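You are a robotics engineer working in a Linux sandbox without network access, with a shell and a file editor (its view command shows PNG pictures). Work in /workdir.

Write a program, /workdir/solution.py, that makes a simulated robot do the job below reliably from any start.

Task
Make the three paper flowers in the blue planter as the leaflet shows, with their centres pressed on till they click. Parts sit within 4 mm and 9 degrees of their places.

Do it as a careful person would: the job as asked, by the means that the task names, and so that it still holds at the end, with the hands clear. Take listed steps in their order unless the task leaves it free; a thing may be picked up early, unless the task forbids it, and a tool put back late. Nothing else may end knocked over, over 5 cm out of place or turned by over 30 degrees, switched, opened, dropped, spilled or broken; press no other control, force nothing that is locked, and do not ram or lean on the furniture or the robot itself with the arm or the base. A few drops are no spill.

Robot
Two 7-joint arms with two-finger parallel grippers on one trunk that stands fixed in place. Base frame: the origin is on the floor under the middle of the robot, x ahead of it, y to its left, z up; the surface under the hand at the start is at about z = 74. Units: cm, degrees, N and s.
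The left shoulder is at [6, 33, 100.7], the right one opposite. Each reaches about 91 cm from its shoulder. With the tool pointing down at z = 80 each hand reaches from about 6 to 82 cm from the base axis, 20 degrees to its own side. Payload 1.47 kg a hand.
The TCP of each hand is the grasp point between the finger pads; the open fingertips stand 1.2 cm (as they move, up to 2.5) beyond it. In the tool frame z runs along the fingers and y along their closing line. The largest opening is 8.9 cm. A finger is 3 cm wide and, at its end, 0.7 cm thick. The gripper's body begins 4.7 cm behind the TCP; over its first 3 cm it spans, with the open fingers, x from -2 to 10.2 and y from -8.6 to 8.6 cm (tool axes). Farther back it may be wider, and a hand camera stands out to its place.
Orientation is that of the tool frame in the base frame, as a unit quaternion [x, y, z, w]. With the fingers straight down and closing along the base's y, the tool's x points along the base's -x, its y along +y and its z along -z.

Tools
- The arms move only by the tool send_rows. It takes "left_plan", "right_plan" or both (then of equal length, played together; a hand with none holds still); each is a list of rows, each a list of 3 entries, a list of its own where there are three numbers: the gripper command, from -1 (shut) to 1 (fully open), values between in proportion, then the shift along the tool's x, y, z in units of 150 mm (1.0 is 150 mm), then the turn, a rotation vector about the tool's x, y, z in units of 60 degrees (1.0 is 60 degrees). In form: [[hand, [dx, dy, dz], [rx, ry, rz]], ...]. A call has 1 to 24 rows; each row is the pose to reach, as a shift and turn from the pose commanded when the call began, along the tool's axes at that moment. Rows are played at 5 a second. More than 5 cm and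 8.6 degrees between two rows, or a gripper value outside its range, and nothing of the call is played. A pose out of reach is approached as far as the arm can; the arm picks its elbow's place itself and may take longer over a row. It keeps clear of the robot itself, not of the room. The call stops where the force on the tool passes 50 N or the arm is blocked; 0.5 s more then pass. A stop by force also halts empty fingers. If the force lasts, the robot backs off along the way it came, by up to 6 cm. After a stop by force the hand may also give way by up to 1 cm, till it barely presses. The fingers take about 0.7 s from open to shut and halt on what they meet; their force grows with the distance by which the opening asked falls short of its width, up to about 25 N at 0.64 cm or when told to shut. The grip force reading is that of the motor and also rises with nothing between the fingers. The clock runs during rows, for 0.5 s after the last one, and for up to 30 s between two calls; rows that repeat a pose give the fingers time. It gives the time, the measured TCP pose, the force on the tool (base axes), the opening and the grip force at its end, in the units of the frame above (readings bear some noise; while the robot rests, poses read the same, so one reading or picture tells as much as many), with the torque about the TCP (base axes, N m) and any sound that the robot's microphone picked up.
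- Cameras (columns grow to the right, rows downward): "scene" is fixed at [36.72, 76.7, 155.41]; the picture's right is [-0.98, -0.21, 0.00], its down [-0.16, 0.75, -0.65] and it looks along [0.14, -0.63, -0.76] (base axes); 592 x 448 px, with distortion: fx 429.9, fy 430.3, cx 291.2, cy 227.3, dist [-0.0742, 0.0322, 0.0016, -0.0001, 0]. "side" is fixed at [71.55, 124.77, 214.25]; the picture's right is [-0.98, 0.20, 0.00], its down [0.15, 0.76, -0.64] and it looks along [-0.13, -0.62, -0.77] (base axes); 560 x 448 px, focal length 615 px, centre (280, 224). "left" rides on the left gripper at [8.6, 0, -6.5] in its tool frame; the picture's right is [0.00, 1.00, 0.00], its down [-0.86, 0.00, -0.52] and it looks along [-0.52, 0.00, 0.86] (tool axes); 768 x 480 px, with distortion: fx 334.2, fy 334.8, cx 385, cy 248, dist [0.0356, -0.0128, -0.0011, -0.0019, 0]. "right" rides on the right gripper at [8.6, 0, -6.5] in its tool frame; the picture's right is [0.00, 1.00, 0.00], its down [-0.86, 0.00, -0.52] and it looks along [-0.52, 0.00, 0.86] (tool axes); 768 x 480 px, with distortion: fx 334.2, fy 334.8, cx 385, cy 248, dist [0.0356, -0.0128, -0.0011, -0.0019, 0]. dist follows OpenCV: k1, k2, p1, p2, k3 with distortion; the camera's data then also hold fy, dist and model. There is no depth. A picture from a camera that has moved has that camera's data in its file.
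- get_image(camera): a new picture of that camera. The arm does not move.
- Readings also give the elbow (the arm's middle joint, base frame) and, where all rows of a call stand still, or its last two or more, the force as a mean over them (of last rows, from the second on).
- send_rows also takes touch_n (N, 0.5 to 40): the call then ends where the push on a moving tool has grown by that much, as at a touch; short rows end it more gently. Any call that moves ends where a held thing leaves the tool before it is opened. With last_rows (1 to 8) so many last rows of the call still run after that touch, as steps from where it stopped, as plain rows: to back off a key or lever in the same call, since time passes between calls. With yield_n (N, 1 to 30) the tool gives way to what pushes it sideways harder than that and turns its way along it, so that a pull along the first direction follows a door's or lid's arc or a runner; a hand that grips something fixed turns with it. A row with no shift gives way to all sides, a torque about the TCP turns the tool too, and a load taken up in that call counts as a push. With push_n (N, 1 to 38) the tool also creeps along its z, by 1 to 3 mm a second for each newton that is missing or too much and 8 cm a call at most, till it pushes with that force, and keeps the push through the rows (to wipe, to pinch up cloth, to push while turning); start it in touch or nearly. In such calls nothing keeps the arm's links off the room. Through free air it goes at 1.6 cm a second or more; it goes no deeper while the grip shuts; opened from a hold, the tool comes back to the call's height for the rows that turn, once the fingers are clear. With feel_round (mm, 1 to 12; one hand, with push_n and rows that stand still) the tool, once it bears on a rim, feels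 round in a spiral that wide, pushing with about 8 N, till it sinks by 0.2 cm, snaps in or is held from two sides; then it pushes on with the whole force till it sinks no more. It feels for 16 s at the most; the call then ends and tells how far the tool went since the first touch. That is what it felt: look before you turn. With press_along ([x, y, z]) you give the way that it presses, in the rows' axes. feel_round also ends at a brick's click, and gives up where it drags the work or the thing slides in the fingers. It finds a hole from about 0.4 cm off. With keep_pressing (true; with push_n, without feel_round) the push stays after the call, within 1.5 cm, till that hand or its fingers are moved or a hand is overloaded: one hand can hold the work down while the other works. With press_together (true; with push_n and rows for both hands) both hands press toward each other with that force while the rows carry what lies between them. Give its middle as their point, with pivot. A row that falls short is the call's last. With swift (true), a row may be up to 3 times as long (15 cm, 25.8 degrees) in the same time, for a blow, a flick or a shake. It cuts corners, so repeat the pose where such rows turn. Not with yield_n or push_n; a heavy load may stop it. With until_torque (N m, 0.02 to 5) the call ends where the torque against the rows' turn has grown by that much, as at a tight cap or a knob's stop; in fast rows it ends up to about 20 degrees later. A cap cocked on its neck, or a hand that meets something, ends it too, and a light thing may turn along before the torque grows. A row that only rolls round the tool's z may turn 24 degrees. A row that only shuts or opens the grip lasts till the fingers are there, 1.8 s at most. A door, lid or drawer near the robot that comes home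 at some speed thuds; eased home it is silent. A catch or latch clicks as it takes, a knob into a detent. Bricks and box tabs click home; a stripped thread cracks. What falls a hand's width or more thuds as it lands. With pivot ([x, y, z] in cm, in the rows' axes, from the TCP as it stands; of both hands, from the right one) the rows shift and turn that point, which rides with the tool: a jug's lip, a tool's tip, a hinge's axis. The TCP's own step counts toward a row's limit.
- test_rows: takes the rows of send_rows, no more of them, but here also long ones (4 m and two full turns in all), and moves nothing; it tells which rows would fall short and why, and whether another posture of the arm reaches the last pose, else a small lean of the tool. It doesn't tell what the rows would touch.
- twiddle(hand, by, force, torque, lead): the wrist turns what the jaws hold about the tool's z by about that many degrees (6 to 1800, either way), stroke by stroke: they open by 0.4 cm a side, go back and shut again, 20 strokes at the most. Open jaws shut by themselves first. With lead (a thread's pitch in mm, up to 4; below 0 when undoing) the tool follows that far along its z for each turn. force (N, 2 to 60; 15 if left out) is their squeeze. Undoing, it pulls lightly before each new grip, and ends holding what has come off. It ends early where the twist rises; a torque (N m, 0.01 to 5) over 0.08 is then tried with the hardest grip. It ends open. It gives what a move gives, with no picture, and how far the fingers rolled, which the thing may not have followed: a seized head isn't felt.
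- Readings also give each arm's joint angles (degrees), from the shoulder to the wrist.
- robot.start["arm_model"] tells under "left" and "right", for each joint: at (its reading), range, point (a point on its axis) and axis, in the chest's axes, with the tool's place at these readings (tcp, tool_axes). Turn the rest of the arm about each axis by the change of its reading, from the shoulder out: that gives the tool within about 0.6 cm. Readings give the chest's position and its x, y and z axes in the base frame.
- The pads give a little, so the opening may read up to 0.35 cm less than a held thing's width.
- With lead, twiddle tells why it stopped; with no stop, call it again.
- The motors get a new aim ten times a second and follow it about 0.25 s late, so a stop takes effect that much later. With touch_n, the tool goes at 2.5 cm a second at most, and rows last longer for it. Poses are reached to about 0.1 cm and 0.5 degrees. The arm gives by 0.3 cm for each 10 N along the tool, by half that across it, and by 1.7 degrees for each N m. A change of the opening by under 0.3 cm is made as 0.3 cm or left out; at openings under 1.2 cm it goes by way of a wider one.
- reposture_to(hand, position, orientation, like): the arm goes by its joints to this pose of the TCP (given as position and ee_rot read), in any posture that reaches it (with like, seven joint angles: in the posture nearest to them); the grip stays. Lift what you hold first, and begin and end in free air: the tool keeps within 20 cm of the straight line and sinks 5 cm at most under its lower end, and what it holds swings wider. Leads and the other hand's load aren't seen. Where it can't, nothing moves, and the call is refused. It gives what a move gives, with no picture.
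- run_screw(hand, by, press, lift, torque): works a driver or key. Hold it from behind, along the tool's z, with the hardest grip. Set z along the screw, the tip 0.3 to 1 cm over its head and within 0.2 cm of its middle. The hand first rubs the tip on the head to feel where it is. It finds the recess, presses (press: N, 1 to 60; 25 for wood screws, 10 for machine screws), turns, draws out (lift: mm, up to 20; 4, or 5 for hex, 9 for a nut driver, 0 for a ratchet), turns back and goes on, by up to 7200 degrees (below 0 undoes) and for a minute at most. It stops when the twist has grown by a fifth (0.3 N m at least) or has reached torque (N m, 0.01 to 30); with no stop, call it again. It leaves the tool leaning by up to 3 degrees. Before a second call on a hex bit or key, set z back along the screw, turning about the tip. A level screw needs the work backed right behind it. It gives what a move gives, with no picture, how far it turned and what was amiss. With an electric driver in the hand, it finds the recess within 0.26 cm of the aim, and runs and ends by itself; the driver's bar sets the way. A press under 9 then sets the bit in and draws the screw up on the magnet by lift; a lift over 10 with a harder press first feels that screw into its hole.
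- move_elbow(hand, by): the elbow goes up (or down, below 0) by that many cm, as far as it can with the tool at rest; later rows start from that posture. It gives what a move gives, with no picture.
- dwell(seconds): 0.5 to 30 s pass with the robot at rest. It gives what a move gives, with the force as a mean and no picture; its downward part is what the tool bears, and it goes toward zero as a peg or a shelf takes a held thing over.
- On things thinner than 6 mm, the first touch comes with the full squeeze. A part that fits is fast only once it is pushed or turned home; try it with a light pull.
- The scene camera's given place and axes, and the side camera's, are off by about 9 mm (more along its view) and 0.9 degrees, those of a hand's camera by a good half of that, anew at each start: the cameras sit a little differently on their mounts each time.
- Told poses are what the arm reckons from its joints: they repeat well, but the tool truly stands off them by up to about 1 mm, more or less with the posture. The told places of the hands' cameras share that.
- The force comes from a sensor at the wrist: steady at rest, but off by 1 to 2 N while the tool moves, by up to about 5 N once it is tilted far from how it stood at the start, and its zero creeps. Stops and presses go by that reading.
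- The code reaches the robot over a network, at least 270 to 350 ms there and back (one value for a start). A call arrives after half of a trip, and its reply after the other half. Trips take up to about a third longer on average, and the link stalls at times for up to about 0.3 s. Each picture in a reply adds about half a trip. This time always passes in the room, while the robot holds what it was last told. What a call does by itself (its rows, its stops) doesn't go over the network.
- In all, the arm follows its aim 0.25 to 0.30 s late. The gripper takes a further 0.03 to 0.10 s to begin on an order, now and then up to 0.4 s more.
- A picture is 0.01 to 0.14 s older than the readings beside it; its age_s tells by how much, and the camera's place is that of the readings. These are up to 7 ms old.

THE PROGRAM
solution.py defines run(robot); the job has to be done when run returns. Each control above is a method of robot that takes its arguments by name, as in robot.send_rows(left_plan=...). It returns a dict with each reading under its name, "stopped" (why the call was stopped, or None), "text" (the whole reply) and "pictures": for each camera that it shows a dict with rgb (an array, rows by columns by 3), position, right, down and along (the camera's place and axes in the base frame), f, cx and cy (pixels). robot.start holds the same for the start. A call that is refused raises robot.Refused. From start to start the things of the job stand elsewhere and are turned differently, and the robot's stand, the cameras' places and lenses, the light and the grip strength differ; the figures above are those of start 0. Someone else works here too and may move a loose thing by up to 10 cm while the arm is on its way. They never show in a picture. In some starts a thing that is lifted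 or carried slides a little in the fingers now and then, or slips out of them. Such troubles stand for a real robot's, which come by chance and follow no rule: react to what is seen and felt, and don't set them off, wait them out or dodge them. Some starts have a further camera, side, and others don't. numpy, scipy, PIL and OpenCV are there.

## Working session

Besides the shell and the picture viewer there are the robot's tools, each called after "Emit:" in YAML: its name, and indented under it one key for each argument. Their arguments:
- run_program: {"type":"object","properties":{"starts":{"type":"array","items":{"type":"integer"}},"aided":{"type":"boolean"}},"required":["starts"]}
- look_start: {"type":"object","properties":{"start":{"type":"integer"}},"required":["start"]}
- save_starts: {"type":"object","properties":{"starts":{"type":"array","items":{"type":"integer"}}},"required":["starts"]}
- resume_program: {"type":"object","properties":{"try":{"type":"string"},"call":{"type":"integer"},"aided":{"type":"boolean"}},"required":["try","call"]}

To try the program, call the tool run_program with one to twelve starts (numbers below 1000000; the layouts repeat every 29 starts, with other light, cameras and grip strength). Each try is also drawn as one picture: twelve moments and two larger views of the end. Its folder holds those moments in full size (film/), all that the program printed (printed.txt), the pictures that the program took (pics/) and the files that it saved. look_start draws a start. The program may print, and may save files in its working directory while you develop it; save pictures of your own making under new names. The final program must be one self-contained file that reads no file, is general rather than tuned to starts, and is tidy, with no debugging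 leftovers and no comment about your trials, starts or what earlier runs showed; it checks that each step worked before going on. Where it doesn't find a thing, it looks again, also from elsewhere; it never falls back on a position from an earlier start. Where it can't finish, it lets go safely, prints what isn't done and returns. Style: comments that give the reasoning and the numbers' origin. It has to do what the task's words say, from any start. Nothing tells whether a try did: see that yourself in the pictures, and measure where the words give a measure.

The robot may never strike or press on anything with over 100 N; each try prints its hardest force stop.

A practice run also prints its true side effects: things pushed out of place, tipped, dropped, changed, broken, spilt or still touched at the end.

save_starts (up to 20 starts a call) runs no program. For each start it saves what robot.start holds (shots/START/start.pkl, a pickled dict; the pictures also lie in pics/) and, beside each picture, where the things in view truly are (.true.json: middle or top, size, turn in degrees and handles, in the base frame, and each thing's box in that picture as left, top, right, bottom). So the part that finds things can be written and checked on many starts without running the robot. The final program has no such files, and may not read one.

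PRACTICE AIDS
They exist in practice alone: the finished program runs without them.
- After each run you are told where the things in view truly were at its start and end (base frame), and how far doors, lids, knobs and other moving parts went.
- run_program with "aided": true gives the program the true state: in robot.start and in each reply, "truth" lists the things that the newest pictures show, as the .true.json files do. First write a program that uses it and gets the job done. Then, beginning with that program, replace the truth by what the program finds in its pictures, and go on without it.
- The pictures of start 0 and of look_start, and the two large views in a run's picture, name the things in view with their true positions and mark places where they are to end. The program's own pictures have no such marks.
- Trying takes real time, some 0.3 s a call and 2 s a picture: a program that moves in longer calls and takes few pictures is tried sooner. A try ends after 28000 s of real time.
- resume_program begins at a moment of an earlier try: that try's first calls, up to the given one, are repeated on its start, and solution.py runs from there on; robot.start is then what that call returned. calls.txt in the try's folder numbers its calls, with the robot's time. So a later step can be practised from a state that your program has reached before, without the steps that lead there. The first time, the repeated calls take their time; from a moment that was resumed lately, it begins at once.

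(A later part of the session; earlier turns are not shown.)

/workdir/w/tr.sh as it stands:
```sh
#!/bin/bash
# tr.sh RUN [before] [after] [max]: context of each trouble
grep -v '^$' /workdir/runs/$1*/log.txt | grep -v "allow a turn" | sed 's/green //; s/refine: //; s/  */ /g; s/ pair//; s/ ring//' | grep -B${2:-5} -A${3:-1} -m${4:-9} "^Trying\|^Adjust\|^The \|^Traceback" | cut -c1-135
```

Emit:
run_program:
  starts: [70,71,72,73,74,75,76,77,78]
  aided: true

```text
start 70: the program ran to its end; ended at 1644 s after 804 calls; force stops 0; side effects: none; picture: runs/059_start70/film.png
truly, at the start (base frame, cm): flower planter middle [58.5, -7.0, 76.3], turned -90.0 degrees; short stem middle [54.9, 13.5, 81.6], turned 90.0 degrees; leaf pair middle [69.2, -53.2, 74.7], turned 96.0 degrees; large petal ring middle [43.2, 23.2, 74.7], turned 38.0 degrees; small petal ring middle [62.0, -33.7, 75.4], turned -31.0 degrees; tall stem middle [76.1, 13.5, 83.6], turned 90.0 degrees; leaf pair middle [60.9, -51.2, 74.7], turned 140.0 degrees; large petal ring middle [76.1, 24.5, 75.5], turned 90.0 degrees; small petal ring middle [47.5, -34.5, 74.6], turned 98.0 degrees; short stem middle [65.5, 13.5, 81.6], turned 90.0 degrees; leaf pair middle [71.2, -42.2, 75.5], turned -89.0 degrees; large petal ring middle [65.5, 24.5, 75.5], turned 90.0 degrees; small petal ring middle [80.3, -32.8, 75.4], turned -91.0 degrees; flower centre middle [53.3, -14.9, 74.8], turned -1.0 degrees; flower centre middle [66.3, -15.6, 74.8], turned 20.0 degrees; flower centre middle [70.3, -3.3, 74.8], turned 37.0 degrees
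truly, at the end (base frame, cm): flower planter middle [58.5, -7.0, 76.3], turned -90.0 degrees; short stem middle [58.5, 1.8, 82.0], turned 100.0 degrees; leaf pair middle [58.5, 1.8, 81.2], turned 125.0 degrees; large petal ring middle [58.5, 1.9, 86.4], turned 45.0 degrees; small petal ring middle [58.5, 1.8, 87.5], turned -90.0 degrees; tall stem middle [58.5, -7.0, 84.0], turned 77.0 degrees; leaf pair middle [58.6, -7.0, 81.2], turned 126.0 degrees; large petal ring middle [58.6, -7.0, 90.4], turned 45.0 degrees; small petal ring middle [58.6, -7.0, 91.5], turned 150.0 degrees; short stem middle [58.5, -15.8, 82.0], turned 38.0 degrees; leaf pair middle [58.5, -15.8, 81.2], turned 126.0 degrees; large petal ring middle [58.5, -15.7, 86.4], turned 136.0 degrees; small petal ring middle [58.5, -15.8, 87.5], turned -30.0 degrees; flower centre middle [58.5, 1.8, 88.9], turned 146.0 degrees; flower centre middle [58.5, -15.8, 88.9], turned 76.0 degrees; flower centre middle [58.6, -7.0, 92.9], turned -47.0 degrees
Aside yellow centre [ 66.31 -15.72  74.82]
Aside yellow centre [ 53.29 -14.95  74.79]
Trying again: the green leaf pair is no longer where it was.
Trying again: the green leaf pair is no longer where it was.
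Done: the three flowers are made.
calls 801 cpu 163

start 71: the program ran to its end; ended at 1701 s after 816 calls; force stops 0; side effects: none; picture: runs/059_start71/film.png
truly, at the start (base frame, cm): flower planter middle [60.6, 3.6, 76.3], turned -75.0 degrees; short stem middle [54.9, 23.5, 81.6], turned 90.0 degrees; leaf pair middle [52.9, -36.4, 75.5], turned -89.0 degrees; large petal ring middle [52.9, 31.5, 75.5], turned 116.0 degrees; small petal ring middle [68.0, -24.8, 75.4], turned -51.0 degrees; tall stem middle [76.1, 23.5, 83.6], turned 90.0 degrees; leaf pair middle [91.7, -25.6, 74.7], turned -171.0 degrees; large petal ring middle [76.1, 34.5, 75.5], turned 90.0 degrees; small petal ring middle [49.7, -27.3, 75.1], turned -141.0 degrees; short stem middle [65.5, 23.5, 81.6], turned 90.0 degrees; leaf pair middle [73.7, -41.7, 74.7], turned -136.0 degrees; large petal ring middle [65.5, 34.5, 75.5], turned 90.0 degrees; small petal ring middle [75.5, -25.5, 75.4], turned 90.0 degrees; flower centre middle [58.2, -15.5, 75.6], turned -124.0 degrees; flower centre middle [65.0, -13.1, 75.6], turned 44.0 degrees; flower centre middle [73.7, -4.9, 74.8], turned -141.0 degrees
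truly, at the end (base frame, cm): flower planter middle [60.6, 3.6, 76.3], turned -75.0 degrees; short stem middle [58.3, 12.2, 82.0], turned 92.0 degrees; leaf pair middle [58.3, 12.1, 81.2], turned -40.0 degrees; large petal ring middle [58.3, 12.1, 86.4], turned 59.0 degrees; small petal ring middle [58.3, 12.2, 87.5], turned -135.0 degrees; tall stem middle [60.5, 3.6, 84.0], turned 77.0 degrees; leaf pair middle [60.5, 3.6, 81.2], turned 141.0 degrees; large petal ring middle [60.5, 3.5, 90.4], turned 59.0 degrees; small petal ring middle [60.5, 3.6, 91.5], turned 108.0 degrees; short stem middle [62.8, -4.9, 82.0], turned 76.0 degrees; leaf pair middle [62.8, -4.9, 81.2], turned 141.0 degrees; large petal ring middle [62.8, -4.9, 86.4], turned 16.0 degrees; small petal ring middle [62.8, -4.9, 87.5], turned 165.0 degrees; flower centre middle [58.3, 12.2, 88.9], turned -168.0 degrees; flower centre middle [62.8, -4.9, 88.9], turned 68.0 degrees; flower centre middle [60.5, 3.6, 92.9], turned 146.0 degrees
Trying again: the green leaf pair is no longer where it was.
Trying again: the green leaf pair is no longer where it was.
Trying again: the orange small ring is not seen in the fingers.
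Done: the three flowers are made.
calls 815 cpu 181

start 72: the program ran to its end; ended at 1496 s after 746 calls; force stops 0; side effects: none; picture: runs/059_start72/film.png
truly, at the start (base frame, cm): flower planter middle [58.5, 13.0, 76.3], turned -90.0 degrees; short stem middle [54.9, 33.5, 81.6], turned 90.0 degrees; leaf pair middle [84.1, -15.5, 74.7], turned 47.0 degrees; large petal ring middle [41.4, 35.0, 74.7], turned -7.0 degrees; small petal ring middle [65.5, -15.5, 75.4], turned 90.0 degrees; tall stem middle [76.1, 33.5, 83.6], turned 90.0 degrees; leaf pair middle [65.7, -32.8, 74.7], turned 106.0 degrees; large petal ring middle [76.1, 44.5, 75.5], turned 90.0 degrees; small petal ring middle [56.6, -19.3, 75.4], turned 4.0 degrees; short stem middle [65.5, 33.5, 81.6], turned 90.0 degrees; leaf pair middle [45.2, -21.6, 74.7], turned -95.0 degrees; large petal ring middle [65.5, 44.5, 75.5], turned 90.0 degrees; small petal ring middle [75.5, -15.5, 75.4], turned 90.0 degrees; flower centre middle [55.5, -7.0, 75.6], turned 90.0 degrees; flower centre middle [51.5, -4.6, 75.6], turned -133.0 degrees; flower centre middle [72.2, 12.1, 74.8], turned -39.0 degrees
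truly, at the end (base frame, cm): flower planter middle [58.5, 13.0, 76.3], turned -90.0 degrees; short stem middle [58.5, 4.2, 82.0], turned 59.0 degrees; leaf pair middle [58.5, 13.1, 81.2], turned 125.0 degrees; large petal ring middle [58.5, 4.2, 86.4], turned -45.0 degrees; small petal ring middle [58.5, 4.2, 87.5], turned -150.0 degrees; tall stem middle [58.5, 13.0, 84.0], turned 81.0 degrees; leaf pair middle [58.5, 21.8, 81.2], turned 126.0 degrees; large petal ring middle [58.4, 13.1, 90.4], turned 90.0 degrees; small petal ring middle [58.5, 13.1, 91.5], turned 31.0 degrees; short stem middle [58.5, 21.8, 82.0], turned 23.0 degrees; leaf pair middle [58.5, 4.2, 81.2], turned -53.0 degrees; large petal ring middle [58.5, 21.8, 86.4], turned 48.0 degrees; small petal ring middle [58.5, 21.8, 87.5], turned 149.0 degrees; flower centre middle [58.5, 21.8, 88.9], turned 9.0 degrees; flower centre middle [58.5, 4.2, 88.9], turned -26.0 degrees; flower centre middle [58.5, 13.0, 92.9], turned 15.0 degrees
Done: the three flowers are made.
calls 743 cpu 167

start 73: the program ran to its end; ended at 1731 s after 839 calls; force stops 0; side effects: none; picture: runs/059_start73/film.png
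truly, at the start (base frame, cm): flower planter middle [57.2, -1.5, 76.3], turned -85.0 degrees; short stem middle [54.9, 18.5, 81.6], turned 90.0 degrees; leaf pair middle [49.5, -39.7, 74.8], turned -88.0 degrees; large petal ring middle [43.0, 20.7, 74.7], turned 46.0 degrees; small petal ring middle [65.5, -30.5, 75.4], turned 90.0 degrees; tall stem middle [76.1, 18.5, 83.6], turned 90.0 degrees; leaf pair middle [58.3, -38.4, 75.5], turned 76.0 degrees; large petal ring middle [76.1, 29.5, 75.5], turned 90.0 degrees; small petal ring middle [42.9, -30.0, 74.6], turned 179.0 degrees; short stem middle [65.5, 18.5, 81.6], turned 90.0 degrees; leaf pair middle [80.3, -39.6, 75.5], turned -162.0 degrees; large petal ring middle [65.5, 29.5, 75.5], turned 90.0 degrees; small petal ring middle [75.5, -28.0, 75.5], turned -83.0 degrees; flower centre middle [51.7, -22.1, 75.6], turned 126.0 degrees; flower centre middle [67.6, -4.8, 74.8], turned 71.0 degrees; flower centre middle [76.2, -4.6, 74.8], turned -159.0 degrees
truly, at the end (base frame, cm): flower planter middle [51.9, -1.9, 76.3], turned -84.0 degrees; short stem middle [50.9, 6.8, 82.0], turned 105.0 degrees; leaf pair middle [50.9, 6.9, 81.2], turned 132.0 degrees; large petal ring middle [50.9, 6.9, 86.4], turned 51.0 degrees; small petal ring middle [50.9, 6.8, 87.5], turned 96.0 degrees; tall stem middle [51.9, -1.9, 84.0], turned 43.0 degrees; leaf pair middle [52.8, -10.6, 81.2], turned 132.0 degrees; large petal ring middle [51.8, -1.9, 90.4], turned 51.0 degrees; small petal ring middle [51.9, -1.9, 91.5], turned -85.0 degrees; short stem middle [52.8, -10.6, 82.0], turned 64.0 degrees; leaf pair middle [51.9, -1.9, 81.2], turned 132.0 degrees; large petal ring middle [52.8, -10.6, 86.4], turned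 8.0 degrees; small petal ring middle [52.8, -10.6, 87.5], turned -84.0 degrees; flower centre middle [50.9, 6.8, 88.9], turned -40.0 degrees; flower centre middle [52.8, -10.6, 88.9], turned 75.0 degrees; flower centre middle [51.9, -1.9, 92.9], turned -123.0 degrees
The planter has been moved.
Trying again: the planter is not where it was.
Trying again: the left arm was stopped: stopped in row 3 (left hand): the h
The green leaf pair slipped from the fingers.
Done: the three flowers are made.
calls 836 cpu 195

start 74: the program ran to its end; ended at 1778 s after 900 calls; force stops 0; side effects: none; picture: runs/059_start74/film.png
truly, at the start (base frame, cm): flower planter middle [52.3, 2.8, 76.3], turned -89.0 degrees; short stem middle [49.4, 21.4, 81.6], turned 91.0 degrees; leaf pair middle [40.3, -36.7, 74.7], turned -138.0 degrees; large petal ring middle [49.1, 32.4, 75.5], turned 91.0 degrees; small petal ring middle [57.6, -20.7, 75.4], turned -158.0 degrees; tall stem middle [70.6, 21.8, 83.6], turned 91.0 degrees; leaf pair middle [57.7, -44.8, 74.7], turned -105.0 degrees; large petal ring middle [70.3, 32.8, 75.5], turned 91.0 degrees; small petal ring middle [38.8, -24.3, 74.6], turned -124.0 degrees; short stem middle [60.0, 21.6, 81.6], turned 91.0 degrees; leaf pair middle [81.8, -30.2, 74.7], turned -46.0 degrees; large petal ring middle [59.7, 32.6, 75.5], turned 91.0 degrees; small petal ring middle [70.5, -25.5, 75.4], turned 90.0 degrees; flower centre middle [54.3, -13.3, 75.6], turned -75.0 degrees; flower centre middle [59.6, -5.1, 74.8], turned 61.0 degrees; flower centre middle [72.5, 9.0, 74.8], turned -73.0 degrees
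truly, at the end (base frame, cm): flower planter middle [52.3, 2.8, 76.3], turned -89.0 degrees; short stem middle [52.2, 11.6, 82.0], turned 84.0 degrees; leaf pair middle [52.2, 11.6, 81.2], turned -55.0 degrees; large petal ring middle [52.2, 11.6, 86.4], turned 1.0 degrees; small petal ring middle [52.2, 11.6, 87.5], turned 151.0 degrees; tall stem middle [52.3, 2.8, 84.0], turned 60.0 degrees; leaf pair middle [52.4, -6.0, 81.2], turned 126.0 degrees; large petal ring middle [52.4, 2.8, 90.4], turned 41.0 degrees; small petal ring middle [52.4, 2.8, 91.5], turned -90.0 degrees; short stem middle [52.4, -6.0, 82.0], turned 57.0 degrees; leaf pair middle [52.3, 2.9, 81.2], turned 125.0 degrees; large petal ring middle [52.4, -6.0, 86.4], turned 0.0 degrees; small petal ring middle [52.4, -6.0, 87.5], turned 150.0 degrees; flower centre middle [52.4, -6.0, 88.9], turned -82.0 degrees; flower centre middle [52.2, 11.6, 88.9], turned -178.0 degrees; flower centre middle [52.4, 2.8, 92.9], turned -65.0 degrees
Aside yellow centre [59.47 -5.08 74.77]
Done: the three flowers are made.
calls 899 cpu 182

start 75: the program ran to its end; ended at 1420 s after 712 calls; force stops 0; side effects: none; picture: runs/059_start75/film.png
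truly, at the start (base frame, cm): flower planter middle [50.3, 3.1, 76.3], turned -94.0 degrees; short stem middle [49.9, 23.5, 81.6], turned 90.0 degrees; leaf pair middle [55.6, -32.0, 75.5], turned 176.0 degrees; large petal ring middle [37.3, 25.6, 74.7], turned 13.0 degrees; small petal ring middle [54.6, -22.7, 75.4], turned -103.0 degrees; tall stem middle [71.1, 23.5, 83.6], turned 90.0 degrees; leaf pair middle [67.1, -49.6, 74.7], turned -10.0 degrees; large petal ring middle [71.1, 34.5, 75.5], turned 90.0 degrees; small petal ring middle [39.9, -28.1, 74.6], turned 28.0 degrees; short stem middle [60.5, 23.5, 81.6], turned 90.0 degrees; leaf pair middle [78.7, -32.1, 74.7], turned -114.0 degrees; large petal ring middle [61.3, 30.7, 75.5], turned -174.0 degrees; small petal ring middle [67.9, -21.5, 75.4], turned -152.0 degrees; flower centre middle [61.7, 0.8, 74.8], turned -80.0 degrees; flower centre middle [61.9, -5.6, 74.8], turned -156.0 degrees; flower centre middle [66.8, 12.1, 74.8], turned -156.0 degrees
truly, at the end (base frame, cm): flower planter middle [50.2, 3.1, 76.3], turned -94.0 degrees; short stem middle [49.6, -5.8, 82.0], turned 56.0 degrees; leaf pair middle [49.6, -5.8, 81.2], turned -60.0 degrees; large petal ring middle [49.7, -5.7, 86.4], turned -4.0 degrees; small petal ring middle [49.7, -5.7, 87.5], turned -156.0 degrees; tall stem middle [50.3, 3.1, 84.0], turned 51.0 degrees; leaf pair middle [50.8, 11.8, 81.2], turned 123.0 degrees; large petal ring middle [50.3, 3.0, 90.4], turned 40.0 degrees; small petal ring middle [50.3, 3.0, 91.5], turned 85.0 degrees; short stem middle [50.8, 11.8, 82.0], turned 78.0 degrees; leaf pair middle [50.3, 3.1, 81.2], turned -60.0 degrees; large petal ring middle [50.8, 11.9, 86.4], turned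 174.0 degrees; small petal ring middle [50.8, 11.9, 87.5], turned -95.0 degrees; flower centre middle [49.6, -5.8, 88.9], turned -98.0 degrees; flower centre middle [50.8, 11.8, 88.9], turned 168.0 degrees; flower centre middle [50.3, 3.1, 92.9], turned -137.0 degrees
Done: the three flowers are made.
calls 711 cpu 137

start 76: the program ran to its end; ended at 1540 s after 748 calls; force stops 0; side effects: none; picture: runs/059_start76/film.png
truly, at the start (base frame, cm): flower planter middle [58.1, -6.6, 76.3], turned -90.0 degrees; short stem middle [54.9, 13.5, 81.6], turned 90.0 degrees; leaf pair middle [46.5, -50.5, 74.7], turned -152.0 degrees; large petal ring middle [52.0, 25.4, 75.6], turned -66.0 degrees; small petal ring middle [69.8, -34.9, 75.4], turned 72.0 degrees; tall stem middle [76.1, 13.5, 83.6], turned 90.0 degrees; leaf pair middle [69.6, -44.3, 75.5], turned -28.0 degrees; large petal ring middle [76.1, 24.5, 75.5], turned 90.0 degrees; small petal ring middle [48.9, -31.9, 74.8], turned 17.0 degrees; short stem middle [65.5, 13.5, 81.6], turned 90.0 degrees; leaf pair middle [70.2, -54.8, 74.7], turned 20.0 degrees; large petal ring middle [65.5, 24.5, 75.5], turned 90.0 degrees; small petal ring middle [78.2, -33.2, 75.4], turned 151.0 degrees; flower centre middle [65.6, -9.7, 74.8], turned -27.0 degrees; flower centre middle [65.6, -15.5, 74.8], turned -153.0 degrees; flower centre middle [67.9, -2.8, 74.8], turned -151.0 degrees
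truly, at the end (base frame, cm): flower planter middle [58.1, -6.6, 76.3], turned -90.0 degrees; short stem middle [58.1, -15.4, 82.0], turned 40.0 degrees; leaf pair middle [58.1, -15.4, 81.2], turned -53.0 degrees; large petal ring middle [58.1, -15.4, 86.4], turned -44.0 degrees; small petal ring middle [58.1, -15.4, 87.5], turned 91.0 degrees; tall stem middle [58.1, -6.6, 84.0], turned 64.0 degrees; leaf pair middle [58.1, 2.2, 81.2], turned -55.0 degrees; large petal ring middle [58.1, -6.6, 90.4], turned 44.0 degrees; small petal ring middle [58.2, -6.6, 91.5], turned -31.0 degrees; short stem middle [58.2, 2.2, 82.0], turned 63.0 degrees; leaf pair middle [58.2, -6.5, 81.2], turned 124.0 degrees; large petal ring middle [58.2, 2.3, 86.4], turned 45.0 degrees; small petal ring middle [58.2, 2.3, 87.5], turned 90.0 degrees; flower centre middle [58.1, -15.4, 88.9], turned 63.0 degrees; flower centre middle [58.2, 2.2, 88.9], turned 25.0 degrees; flower centre middle [58.1, -6.6, 92.9], turned 113.0 degrees
Aside yellow centre [65.65 -9.8  75.22]
Done: the three flowers are made.
calls 747 cpu 158

start 77: the program ran to its end; ended at 1462 s after 742 calls; force stops 0; side effects: none; picture: runs/059_start77/film.png
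truly, at the start (base frame, cm): flower planter middle [54.1, 8.9, 76.3], turned -103.0 degrees; short stem middle [49.9, 28.5, 81.6], turned 90.0 degrees; leaf pair middle [50.5, -28.5, 75.5], turned -180.0 degrees; large petal ring middle [37.3, 31.5, 74.7], turned 37.0 degrees; small petal ring middle [63.8, -22.2, 75.4], turned -75.0 degrees; tall stem middle [71.1, 28.5, 83.6], turned 90.0 degrees; leaf pair middle [35.9, -33.5, 74.7], turned 111.0 degrees; large petal ring middle [71.1, 39.5, 75.5], turned 90.0 degrees; small petal ring middle [46.3, -22.1, 75.4], turned -7.0 degrees; short stem middle [60.5, 28.5, 81.6], turned 90.0 degrees; leaf pair middle [57.8, -36.6, 74.7], turned -158.0 degrees; large petal ring middle [54.6, 40.9, 75.5], turned -79.0 degrees; small petal ring middle [70.5, -20.5, 75.4], turned 90.0 degrees; flower centre middle [59.0, -6.3, 74.8], turned -61.0 degrees; flower centre middle [47.7, -12.2, 75.6], turned 43.0 degrees; flower centre middle [71.2, 17.7, 74.8], turned -142.0 degrees
truly, at the end (base frame, cm): flower planter middle [54.1, 8.9, 76.3], turned -103.0 degrees; short stem middle [52.2, 0.4, 82.0], turned 48.0 degrees; leaf pair middle [56.0, 17.5, 81.2], turned 113.0 degrees; large petal ring middle [52.1, 0.4, 86.4], turned -12.0 degrees; small petal ring middle [52.1, 0.4, 87.5], turned -43.0 degrees; tall stem middle [54.1, 8.9, 84.0], turned 90.0 degrees; leaf pair middle [52.2, 0.4, 81.2], turned -66.0 degrees; large petal ring middle [54.1, 9.0, 90.4], turned 78.0 degrees; small petal ring middle [54.1, 9.0, 91.5], turned 18.0 degrees; short stem middle [56.0, 17.5, 82.0], turned 124.0 degrees; leaf pair middle [54.1, 9.0, 81.2], turned -67.0 degrees; large petal ring middle [56.1, 17.5, 86.4], turned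 -147.0 degrees; small petal ring middle [56.1, 17.6, 87.5], turned 140.0 degrees; flower centre middle [56.0, 17.5, 88.9], turned -78.0 degrees; flower centre middle [52.2, 0.4, 88.9], turned -20.0 degrees; flower centre middle [54.1, 8.9, 92.9], turned -79.0 degrees
Done: the three flowers are made.
calls 739 cpu 163

start 78: the program ran to its end; ended at 1783 s after 901 calls; force stops 0; side effects: none; picture: runs/059_start78/film.png
truly, at the start (base frame, cm): flower planter middle [62.9, 4.0, 76.3], turned -95.0 degrees; short stem middle [59.9, 23.5, 81.6], turned 90.0 degrees; leaf pair middle [60.3, -38.1, 74.9], turned 170.0 degrees; large petal ring middle [55.7, 34.1, 75.5], turned 138.0 degrees; small petal ring middle [72.8, -22.6, 75.4], turned -149.0 degrees; tall stem middle [81.1, 23.5, 83.6], turned 90.0 degrees; leaf pair middle [49.7, -41.3, 74.7], turned 81.0 degrees; large petal ring middle [81.1, 34.5, 75.5], turned 90.0 degrees; small petal ring middle [46.6, -21.5, 74.6], turned -76.0 degrees; short stem middle [70.5, 23.5, 81.6], turned 90.0 degrees; leaf pair middle [76.4, -42.4, 74.7], turned 129.0 degrees; large petal ring middle [70.5, 34.5, 75.5], turned 90.0 degrees; small petal ring middle [84.4, -22.3, 75.4], turned 9.0 degrees; flower centre middle [71.1, -5.4, 74.8], turned -133.0 degrees; flower centre middle [68.6, -15.9, 75.6], turned -167.0 degrees; flower centre middle [72.3, 13.5, 74.8], turned -70.0 degrees
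truly, at the end (base frame, cm): flower planter middle [62.9, 4.0, 76.3], turned -95.0 degrees; short stem middle [62.1, -4.8, 82.0], turned 60.0 degrees; leaf pair middle [62.1, -4.8, 81.2], turned -59.0 degrees; large petal ring middle [62.1, -4.8, 86.4], turned 84.0 degrees; small petal ring middle [62.1, -4.8, 87.5], turned -94.0 degrees; tall stem middle [62.9, 4.0, 84.0], turned 70.0 degrees; leaf pair middle [63.7, 12.7, 81.2], turned 120.0 degrees; large petal ring middle [62.9, 4.1, 90.4], turned 84.0 degrees; small petal ring middle [62.9, 4.0, 91.5], turned -35.0 degrees; short stem middle [63.8, 12.7, 82.0], turned 113.0 degrees; leaf pair middle [62.9, 4.1, 81.2], turned 121.0 degrees; large petal ring middle [64.0, 12.6, 86.4], turned 85.0 degrees; small petal ring middle [64.0, 12.6, 87.5], turned -35.0 degrees; flower centre middle [64.0, 12.6, 88.9], turned 96.0 degrees; flower centre middle [62.1, -4.8, 88.9], turned -131.0 degrees; flower centre middle [62.9, 4.0, 92.9], turned 19.0 degrees
Trying again: the green leaf pair is no longer where it was.
Trying again: the green leaf pair is no longer where it was.
Not done: the pink large ring of the first end flower is out of place.
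calls 901 cpu 165
```

```bash
cd /workdir/w; python score.py 059; ./tr.sh 059_start78 3 1; tail -40 ../runs/059_start78/log.txt | cut -c1-170
```

```text
059_start70 DONE  leaf 0.10/1 large 0.10/1 small 0.10/0 flower 0.10 | calls 801 F 3 retry 2 slip 0 leant 0 adj 0 pecks 19 lay 2
059_start71 DONE  leaf 0.10/1 large 0.14/1 small 0.10/3 flower 0.10 | calls 815 F 4 retry 3 slip 0 leant 0 adj 0 pecks 17 lay 3
059_start72 DONE  leaf 0.10/2 large 0.14/3 small 0.10/1 flower 0.00 | calls 743 F 3 retry 0 slip 0 leant 0 adj 0 pecks 17 lay 1
059_start73 DONE  leaf 0.09/1 large 0.10/2 small 0.10/1 flower 0.10 | calls 836 F 3 retry 2 slip 1 leant 0 adj 0 pecks 19 lay 2
059_start74 DONE  leaf 0.10/1 large 0.10/5 small 0.10/1 flower 0.10 | calls 899 F 4 retry 0 slip 0 leant 0 adj 0 pecks 18 lay 2
059_start75 DONE  leaf 0.12/2 large 0.14/2 small 0.14/2 flower 0.12 | calls 711 F 5 retry 0 slip 0 leant 0 adj 0 pecks 20 lay 0
059_start76 DONE  leaf 0.14/2 large 0.14/1 small 0.14/1 flower 0.10 | calls 747 F 4 retry 0 slip 0 leant 0 adj 0 pecks 15 lay 2
059_start77 DONE  leaf 0.11/2 large 0.10/1 small 0.13/3 flower 0.11 | calls 739 F 3 retry 0 slip 0 leant 0 adj 0 pecks 16 lay 1
059_start78 fail  leaf 0.10/1 large 0.37/1 small 0.37/1 flower 0.37 | calls 901 F 4 retry 2 slip 0 leant 0 adj 0 pecks 16 lay 1
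[167] 2v leaf [ 49.67 -41.39 73.92] y81 t1 mf 0.00 | err [-0.02 -0.09 -0.08] yaw -0 tilt 0
[167] choose: leaf [ 50. -41.] cost 6.2 right (75, -38) True
[169] 1v FAILED leaf [ 49.67 -41.39 73.92] y81 t1 mf 0.92 | err [-4.32 6.61 -0.08] yaw 2 tilt 0
Trying again: the leaf is no longer where it was.
[169] choose: leaf [ 60. -38.] cost 10.0 right (165, -8) False
--
[250] make_out: False leaf [ 49.67 -41.39 73.92] y81 t1 mf 0.76 | err [-5.12 7.81 -0.08] yaw 3 tilt 0
[250] 2v leaf [ 54.83 -49.31 73.89] y78 t3 mf 0.00 | err [-0.01 -0.09 -0.11] yaw 0 tilt 0
[250] make_out: True leaf [ 54.83 -49.31 73.89] y78 t3 mf 0.00 | err [-0.01 -0.09 -0.11] yaw 0 tilt 0
Trying again: the leaf is no longer where it was.
[250] choose: leaf [ 55. -49.] cost 6.6 right (120, -38) True
[822] refine: 2v white small ring  [61.89 -4.76 86.9 ] y86 t2 mf 0.00 | err [-0.24  0.04  0.05] yaw -0 tilt 0
[822] refine: 2v yellow centre     [61.92 -4.71 88.03] y33 t1 mf 0.00 | err [-0.19  0.09 -0.07] yaw 0 tilt 0
[826] refine: 2v green leaf pair   [61.91 -4.79 80.34] y120 t0 mf 0.01 | err [-0.19  0.01 -0.16] yaw -1 tilt 0
[826] review: [[0.1, 0.2, 0.0], [-0.1, 0.4, 0.0], [-0.1, 0.4, -0.5], [0.1, 0.4, 0.7], [-0.2, 0.4, 0.0]]
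[832] refine: 2v pink large ring   [63.5  12.81 85.65] y-5 t1 mf 0.06 | err [-0.1   0.02 -0.  ] yaw 0 tilt 0
[832] refine: 2v white small ring  [63.54 12.85 86.91] y-35 t2 mf 0.02 | err [-0.18  0.06  0.06] yaw 0 tilt 0
[832] refine: 2v yellow centre     [63.47 12.84 88.04] y-126 t1 mf 0.00 | err [-0.15  0.04 -0.06] yaw 0 tilt 0
[839] refine: 2v green leaf pair   [63.5  12.83 80.55] y121 t1 mf 0.00 | err [-0.12  0.03  0.05] yaw 1 tilt 0
[839] review: [[0.2, 0.2, 0.0], [0.1, 0.4, 0.6], [-0.1, 0.4, 0.5], [0.1, 0.3, 0.2], [-0.2, 0.4, 0.0]]
[845] refine: 2v yellow centre     [63.47 12.86 88.1 ] y-126 t1 mf 0.00 | err [-0.15  0.07  0.  ] yaw 0 tilt 0
[845] inspect: yellow centre errors [-0.1   0.41  0.  ] clock 1680.7 cpu 161

[845] find_way_in: entry [63.45 12.86 88.8 ] less hole [-0.4   0.15] axis [-0.03  0.01  1.  ]
[858] refine: 2v yellow centre     [63.46 12.84 88.1 ] y-123 t1 mf 0.00 | err [-0.16  0.04 -0.  ] yaw 0 tilt 0
[858] inspect: yellow centre errors [-0.1   0.41  0.  ] clock 1706.4 cpu 162

[858] press: clicked True
[863] refine: 2v yellow centre     [63.48 12.85 88.11] y-122 t1 mf 0.00 | err [-0.14  0.05  0.01] yaw 0 tilt 0
[863] inspect: yellow centre errors [-0.09  0.4   0.  ] clock 1713.1 cpu 162

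[863] find_way_in: entry [63.46 12.85 88.8 ] less hole [-0.39  0.14] axis [-0.03  0.01  1.  ]
[875] refine: 2v yellow centre     [63.47 12.86 88.08] y-121 t1 mf 0.00 | err [-0.15  0.06 -0.02] yaw 0 tilt 0
[875] inspect: yellow centre errors [-0.12  0.41  0.  ] clock 1736.4 cpu 163

[875] press: clicked True
[880] refine: 2v yellow centre     [63.46 12.85 88.07] y-123 t1 mf 0.00 | err [-0.16  0.05 -0.03] yaw 0 tilt 0
[880] inspect: yellow centre errors [-0.13  0.41  0.  ] clock 1743.2 cpu 163

[880] find_way_in: entry [63.44 12.85 88.8 ] less hole [-0.41  0.14] axis [-0.03  0.01  1.  ]
[891] refine: 2v yellow centre     [63.84 12.67 88.05] y-126 t0 mf 0.00 | err [-0.16  0.07 -0.05] yaw 0 tilt 2
[891] inspect: yellow centre errors [-0.15  0.04  0.  ] clock 1765.4 cpu 164

[891] press: clicked True
[895] refine: 2v purple large ring [62.76  4.11 89.74] y-6 t2 mf 0.00 | err [-0.16  0.02  0.09] yaw 0 tilt 0
[895] refine: 2v orange small ring [62.75  4.02 90.93] y85 t1 mf 0.00 | err [-0.16  0.03  0.08] yaw 0 tilt 0
[895] refine: 2v yellow centre     [62.7   4.06 92.2 ] y68 t1 mf 0.00 | err [-0.21  0.06  0.1 ] yaw 0 tilt 0
[900] refine: 2v green leaf pair   [62.74  4.11 80.34] y121 t0 mf 0.00 | err [-0.16  0.   -0.16] yaw 0 tilt 0
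[900] review: [[0.1, 0.3, 0.0], [-0.1, 0.4, 1.4], [0.0, 0.4, -0.7], [0.1, 0.3, 0.4], [0.0, 0.4, 0.0]]
Not done: the pink large ring of the first end flower is out of place.
calls 901 cpu 165
```

```bash
cd /workdir/w; ./tr.sh 059_start73 6 4; echo; ./tr.sh 059_start71 6 3
```

```text
 yellow centre [76.29 -4.62 74.13] y2 t0 mf 0.00 | err [ 0.09 -0.02 0.13] yaw 0 tilt 0
 yellow centre [67.73 -4.77 73.96] y6 t0 mf 0.00 | err [ 0.13 0.03 -0.04] yaw 0 tilt 0
 room 4337 clock 123.0
[66] choose: short stem [55. 19.] cost 3.4 right (225, -30) True
[96] 7v blue planter [51.91 -1.9 73.91] y-84 t0 mf 0.03 | err [ 0. 0. -0.04] yaw 0 tilt 0
[96] 7v blue planter [51.9 -1.9 73.9] y-84 t0 mf 0.03 | err [-0. -0. -0.05] yaw 0 tilt 0
The planter has been moved.
[96] follow_planter: True pale blue planter [51.9 -1.9 74. ] y-84 t0 mf 1.00 | err [-0. 0. 0.05] yaw 0 tilt 0
Trying again: the planter is not where it was.
[96] choose: short stem [55. 19.] cost 3.5 right (225, -30) True
 [96] REFUSED reposture_to it found no way there; nothing moved [ 44. 7. -1. 138. -80. 12. 97.] [ -1. -44. -3. 144. -2. 80. -2.]
[101] find_way_in: entry [50.93 6.86 78.7 ] less hole [-0.01 0.01] axis [0. 0. 1.]
[108] 2v short stem [54.9 18.53 74.84] y-0 t0 mf 0.00 | err [-0.03 0.02 0.04] yaw 0 tilt 0
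--
[199] choose: leaf [ 50. -40.] cost 10.2 left (105, -46) False
[201] 1v leaf [ 49.72 -39.78 74.22] y92 t11 mf 0.01 | err [0.15 0.02 0.1 ] yaw 0 tilt 12
[205] take: gap 1.72 above plan 0.40 F [-0.4 -0.5 -0.1]
[207] 1v leaf [ 49.74 -39.79 77.15] y94 t10 mf 0.01 | err [ 0.11 -0.07 -0.06] yaw 1 tilt 12
[207] check_hold: waist [-1.34 -0. 2.48] lean -35.4 roll 0.0 gap 1.72
 [208] STOP send_rows stopped in row 3 (left hand): the held thing left the tool; the commanded pose is now the measured one
Trying again: the left arm was stopped: stopped in row 3 (left hand): the held thing left the tool; the commanded pose is now the measu
The leaf slipped from the fingers.
[212] 2v FAILED leaf [50.93 6.85 80.45] y-49 t0 mf 0.75 | err [-7.47 45.25 5.65] yaw 55 tilt 0
[212] 2v FAILED leaf [50.93 6.85 85.7 ] y-49 t0 mf 0.85 | err [-7.47 45.25 10.9 ] yaw 55 tilt 0
[212] 2v FAILED leaf [50.93 6.85 80.45] y-34 t0 mf 0.77 | err [-7.47 45.25 5.65] yaw 70 tilt 0
[212] 2v FAILED leaf [50.93 6.85 85.7 ] y-34 t0 mf 0.93 | err [-7.47 45.25 10.9 ] yaw 70 tilt 0

[216] 2v short stem [62.88 -4.84 75.3 ] y-11 t0 mf 0.00 | err [0.12 0.1 0.1 ] yaw 0 tilt 0
[216] inspect: short stem errors [0.1 0.08 0. ] clock 446.9 cpu 50
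[216] find_way_in: entry [62.96 -4.77 88.8 ] less hole [ 0.05 -0.01] axis [0.01 0.01 1. ]
[221] 2v leaf [ 73.93 -41.73 73.89] y44 t1 mf 0.00 | err [ 0.22 -0.04 -0.11] yaw 0 tilt 0
[221] choose: leaf [ 74. -42.] cost 5.3 right (210, -38) True
[223] 1v FAILED leaf [ 73.93 -41.73 73.89] y44 t1 mf 0.87 | err [-5.48 1.76 -0.11] yaw 2 tilt 0
Trying again: the leaf is no longer where it was.
[223] choose: leaf [ 74. -42.] cost 6.3 right (90, -38) True
[230] 2v short stem [62.9 -4.81 75.25] y-9 t0 mf 0.02 | err [0.11 0.08 0.05] yaw 0 tilt 0
[230] inspect: short stem errors [0.05 0.05 0. ] clock 475.8 cpu 56
[230] find_way_in: entry [62.92 -4.83 88.8 ] less hole [ 0.02 -0.07] axis [ 0. -0. 1.]
[235] 2v FAILED leaf [ 73.93 -41.73 73.89] y44 t1 mf 0.72 | err [-5.48 1.76 -0.11] yaw 2 tilt 0
[235] make_out: False leaf [ 73.93 -41.73 73.89] y44 t1 mf 0.72 | err [-5.48 1.76 -0.11] yaw 2 tilt 0
[235] 2v leaf [ 79.57 -43.49 73.89] y43 t4 mf 0.00 | err [ 0.13 0.03 -0.11] yaw 1 tilt 0
[235] make_out: True leaf [ 79.57 -43.49 73.89] y43 t4 mf 0.00 | err [ 0.13 0.03 -0.11] yaw 1 tilt 0
Trying again: the leaf is no longer where it was.
[235] choose: leaf [ 80. -43.] cost 8.0 right (150, -46) True
[239] 2v short stem [62.96 -4.87 75.26] y-7 t0 mf 0.00 | err [0.19 0.04 0.06] yaw 0 tilt 0
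[239] inspect: short stem errors [0.06 0.12 0. ] clock 495.6 cpu 58
--
[569] 2v orange small [ 49.97 -27.22 74.45] y39 t28 mf 0.03 | err [-0.03 0.08 -0.08] yaw 0 tilt 27
[569] choose: orange small [ 50. -27.] cost 12.1 right (345, -8) False
[571] 1v orange small [ 50.07 -27.26 74.46] y40 t28 mf 0.04 | err [ 0.06 0.04 -0.07] yaw 1 tilt 27
[575] take: gap 1.63 above plan 0.12 F [-0.1 0.1 0.5]
[577] 1v FAILED orange small [ 50.11 -27.39 77.45] y38 t27 mf 0.45 | err [ 0.32 -0.12 0.03] yaw 2 tilt 26
[577] 1v FAILED orange small [ 50.11 -27.39 77.45] y38 t27 mf 0.42 | err [ 0.32 -0.12 0.03] yaw 2 tilt 26
Trying again: the orange small is not seen in the fingers.
[587] 2v orange small [38.01 0.32 73.94] y-43 t1 mf 0.03 | err [ 0.11 0.01 -0.01] yaw 0 tilt 0
[587] lay_down: done
[587] choose: orange small [38. 0.] cost 1.8 right (255, -25) True
```

```bash
cd /workdir/w; head -24 ../runs/059_start78/log.txt | cut -c1-190; grep -n "find_way_in\|choose\|press\|inspect" ../runs/059_start78/log.txt | sed 's/green //; s/  */ /g; s/clock.*//' | cut -c1-120 | tail -95
```

```text
[42] calibrate: left True n 14 mount [-0.05 -0.45 -1.56] [-0.17  0.04 -0.55] off -0.01 pale blue planter [62.8   4.05 74.  ] y85 t0 mf 1.00 | err [-0.1   0.05  0.05] yaw 0 tilt 0
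[58] calibrate: right True n 14 mount [-0.31 -0.1   0.92] [-0.32 -0.07 -0.34] off -0.12 pale blue planter [63.07  3.95 74.  ] y85 t0 mf 1.00 | err [ 0.17 -0.05  0.05] yaw -0 tilt 0
[58] survey: 
     pale blue planter [63.07  3.95 74.  ] y85 t0 mf 1.00 | err [ 0.17 -0.05  0.05] yaw -0 tilt 0
     green short stem  [59.82 23.59 74.71] y-5 t1 mf 0.13 | err [-0.08  0.15 -0.09] yaw 0 tilt 0
     green short stem  [70.53 23.46 74.82] y2 t1 mf 0.27 | err [0.03 0.04 0.02] yaw 0 tilt 0
     green tall stem   [81.06 23.48 74.84] y5 t0 mf 0.13 | err [-0.11 -0.01  0.04] yaw 0 tilt 0
     green leaf pair   [ 49.72 -41.36  73.79] y81 t2 mf 0.05 | err [-0.   -0.05 -0.21] yaw 0 tilt 0
     green leaf pair   [ 76.46 -42.5   73.86] y129 t3 mf 0.06 | err [ 0.07 -0.07 -0.14] yaw 0 tilt 0
     green leaf pair   [ 60.29 -38.03  74.13] y-10 t10 mf 0.04 | err [ 0.1   0.01 -0.08] yaw -0 tilt 13
     pink large ring   [55.59 34.15 74.81] y3 t1 mf 0.05 | err [-0.1   0.05  0.06] yaw 0 tilt 0
     pink large ring   [70.45 34.55 74.75] y-0 t0 mf 0.06 | err [-0.05  0.05 -0.  ] yaw -0 tilt 0
     purple large ring [81.06 34.53 74.65] y0 t1 mf 0.01 | err [-0.05  0.03 -0.1 ] yaw 0 tilt 0
     white small ring  [ 72.87 -22.62  74.82] y30 t1 mf 0.08 | err [ 0.07 -0.03  0.07] yaw -1 tilt 0
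     white small ring  [ 84.49 -22.33  74.82] y9 t1 mf 0.08 | err [ 0.1  -0.03  0.07] yaw 0 tilt 0
     orange small ring [ 46.66 -21.54  74.08] y44 t1 mf 0.11 | err [ 0.07 -0.03  0.13] yaw -0 tilt 0
     yellow centre     [ 68.64 -15.93  74.84] y-0 t0 mf 0.09 | err [ 0.04 -0.03  0.04] yaw 0 tilt 0
     yellow centre     [71.14 -5.48 73.97] y0 t0 mf 0.09 | err [ 0.04 -0.07 -0.03] yaw 0 tilt 0
     yellow centre     [72.38 13.5  73.87] y1 t0 mf 0.14 | err [ 0.08 -0.   -0.13] yaw 0 tilt 0
 room 4107 clock 102.7
[58] choose: green short stem [60. 24.] cost 3.5 right (210, -30) True
[62] find_way_in: entry [62.32 -4.86 78.7 ] less hole [ 0.04 -0.04] axis [0. 0. 1.]
[69] refine: 2v green short stem  [60.11 23.51 74.81] y-5 t0 mf 0.00 | err [ 0.2  -0.01  0.01] yaw 0 tilt 0
[69] choose: green short stem [60. 23.] cost 3.4 right (225, -30) True
136:[291] choose: leaf pair [ 76. -42.] cost 6.9 right (195, -38) True
138:[296] inspect: tall stem errors [0.08 0.04 0. ] 
140:[296] find_way_in: entry [63.02 3.89 92.8 ] less hole [-0.04 -0.06] axis [-0. -0. 1.]
142:[301] choose: leaf pair [ 76. -43.] cost 6.4 right (195, -38) True
153:[330] inspect: leaf pair errors [-0.02 0.07 1.57] 
155:[330] choose: pink large ring [56. 34.] cost 2.4 right (255, -38) True
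157:[334] find_way_in: entry [62.3 -4.86 88.8 ] less hole [ 0.01 -0.04] axis [-0.02 -0. 1. ]
159:[341] choose: pink large ring [56. 34.] cost 2.3 right (240, -38) True
171:[364] inspect: pink large ring errors [ 0.05 0.09 -0.45] 
173:[364] choose: pink large ring [70. 35.] cost 2.6 left (195, -25) True
175:[369] find_way_in: entry [63.4 12.91 88.8 ] less hole [-0.45 0.19] axis [-0.02 0.01 1. ]
177:[374] choose: pink large ring [70. 34.] cost 2.9 left (165, -25) True
189:[397] inspect: pink large ring errors [-0.04 0.37 0.45] 
191:[397] choose: purple large ring [81. 35.] cost 2.6 left (180, -25) True
193:[403] find_way_in: entry [62.65 4.07 92.8 ] less hole [-0.42 0.12] axis [-0.01 -0. 1. ]
195:[408] choose: purple large ring [81. 34.] cost 2.7 left (180, -25) True
207:[432] inspect: purple large ring errors [0.02 0.42 0.23] 
209:[432] choose: white small ring [ 73. -23.] cost 2.2 right (210, -38) True
211:[437] inspect: pink large ring errors [-0.02 0.08 -0.75] 
213:[437] find_way_in: entry [62.4 -4.79 88.8 ] less hole [0.11 0.02] axis [0.01 0. 1. ]
215:[442] choose: white small ring [ 73. -23.] cost 2.2 right (210, -38) True
226:[465] inspect: white small ring errors [0.06 0.04 1.21] 
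228:[465] choose: white small ring [ 85. -22.] cost 4.2 right (210, -38) True
230:[471] inspect: pink large ring errors [0.09 0.01 0.39] 
232:[471] find_way_in: entry [63.85 12.73 88.8 ] less hole [0. 0.01] axis [0. 0. 1.]
234:[480] choose: white small ring [ 85. -22.] cost 4.0 right (210, -38) True
245:[511] inspect: white small ring errors [ 0.11 0.03 -0.05] 
247:[511] choose: orange small ring [ 47. -22.] cost 1.5 left (105, -25) True
249:[516] inspect: purple large ring errors [0.07 0.42 0.22] 
251:[516] find_way_in: entry [62.59 4.14 92.8 ] less hole [-0.48 0.19] axis [-0.03 0.01 1. ]
253:[522] choose: orange small ring [ 46. -21.] cost 1.3 left (105, -25) True
265:[546] inspect: orange small ring errors [0.14 0.35 0.44] 
267:[546] choose: yellow centre [ 69. -16.] cost 1.6 right (225, -38) True
269:[551] inspect: white small ring errors [0.07 0.05 1.17] 
271:[551] find_way_in: entry [62.34 -4.79 88.8 ] less hole [0.05 0.03] axis [0. 0. 1.]
275:[557] choose: yellow centre [ 69. -16.] cost 1.6 right (225, -38) True
286:[579] inspect: yellow centre errors [0.05 0.08 0. ] 
288:[579] choose: yellow centre [71. -5.] cost 5.7 right (285, -38) True
290:[583] inspect: white small ring errors [ 0.05 0.07 -0.13] 
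292:[583] find_way_in: entry [63.9 12.77 88.8 ] less hole [0.05 0.06] axis [0. 0.01 1. ]
296:[590] choose: yellow centre [71. -6.] cost 5.7 right (285, -38) True
307:[618] inspect: yellow centre errors [0.03 0.07 0. ] 
309:[618] choose: yellow centre [72. 13.] cost 3.7 left (75, -38) True
311:[625] inspect: orange small ring errors [0.09 0.35 0.43] 
313:[625] find_way_in: entry [62.68 4. 92.8 ] less hole [-0.39 0.05] axis [-0.02 0. 1. ]
317:[637] choose: yellow centre [72. 14.] cost 3.7 left (75, -38) True
328:[662] inspect: yellow centre errors [0.16 0.37 0. ] 
331:[668] inspect: yellow centre errors [-0.1 0.29 0. ] 
333:[668] find_way_in: entry [62.03 -4.68 88.8 ] less hole [-0.26 0.14] axis [-0.02 0.01 1. ]
336:[681] inspect: yellow centre errors [-0.18 0.36 0. ] 
338:[681] press: clicked True
340:[686] inspect: yellow centre errors [-0.13 0.36 0. ] 
342:[686] find_way_in: entry [61.93 -4.7 88.8 ] less hole [-0.35 0.11] axis [-0.03 0.01 1. ]
344:[698] inspect: yellow centre errors [-0.13 0.37 0. ] 
346:[698] press: clicked True
348:[703] inspect: yellow centre errors [-0.14 0.39 0. ] 
350:[703] find_way_in: entry [61.9 -4.7 88.8] less hole [-0.38 0.11] axis [-0.03 0.01 1. ]
352:[714] inspect: yellow centre errors [-0.13 0.36 0. ] 
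354:[714] press: clicked True
356:[719] inspect: yellow centre errors [-0.11 0.38 0. ] 
358:[719] find_way_in: entry [61.91 -4.69 88.8 ] less hole [-0.37 0.13] axis [-0.03 0.01 1. ]
360:[730] inspect: yellow centre errors [-0.1 0.37 0. ] 
362:[730] press: clicked True
364:[735] inspect: yellow centre errors [-0.01 0.37 0. ] 
366:[735] find_way_in: entry [63.53 12.92 88.8 ] less hole [-0.32 0.2 ] axis [-0.03 0.02 1. ]
369:[751] inspect: yellow centre errors [-0.05 0.05 0. ] 
371:[751] press: clicked True
373:[756] inspect: yellow centre errors [0.1 0.37 0. ] 
375:[756] find_way_in: entry [62.7 4.02 92.8 ] less hole [-0.37 0.07] axis [-0.02 0. 1. ]
378:[769] inspect: yellow centre errors [0.01 0.36 0. ] 
380:[769] press: clicked True
382:[774] inspect: yellow centre errors [0.06 0.37 0. ] 
384:[774] find_way_in: entry [62.72 4.08 92.8 ] less hole [-0.35 0.13] axis [-0.02 0.01 1. ]
386:[785] inspect: yellow centre errors [-0.02 0.36 0. ] 
388:[785] press: clicked True
390:[790] inspect: yellow centre errors [0.01 0.38 0. ] 
392:[790] find_way_in: entry [62.7 4.05 92.8 ] less hole [-0.37 0.11] axis [-0.02 0.01 1. ]
394:[801] inspect: yellow centre errors [0.03 0.39 0. ] 
396:[801] press: clicked True
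398:[806] inspect: yellow centre errors [0. 0.39 0. ] 
400:[806] find_way_in: entry [62.68 4.06 92.8 ] less hole [-0.39 0.11] axis [-0.02 0.01 1. ]
402:[817] inspect: yellow centre errors [0.03 0.34 0. ] 
404:[817] press: clicked True
416:[845] inspect: yellow centre errors [-0.1 0.41 0. ] 
418:[845] find_way_in: entry [63.45 12.86 88.8 ] less hole [-0.4 0.15] axis [-0.03 0.01 1. ]
420:[858] inspect: yellow centre errors [-0.1 0.41 0. ] 
422:[858] press: clicked True
424:[863] inspect: yellow centre errors [-0.09 0.4 0. ] 
426:[863] find_way_in: entry [63.46 12.85 88.8 ] less hole [-0.39 0.14] axis [-0.03 0.01 1. ]
428:[875] inspect: yellow centre errors [-0.12 0.41 0. ] 
430:[875] press: clicked True
432:[880] inspect: yellow centre errors [-0.13 0.41 0. ] 
434:[880] find_way_in: entry [63.44 12.85 88.8 ] less hole [-0.41 0.14] axis [-0.03 0.01 1. ]
436:[891] inspect: yellow centre errors [-0.15 0.04 0. ] 
438:[891] press: clicked True
```

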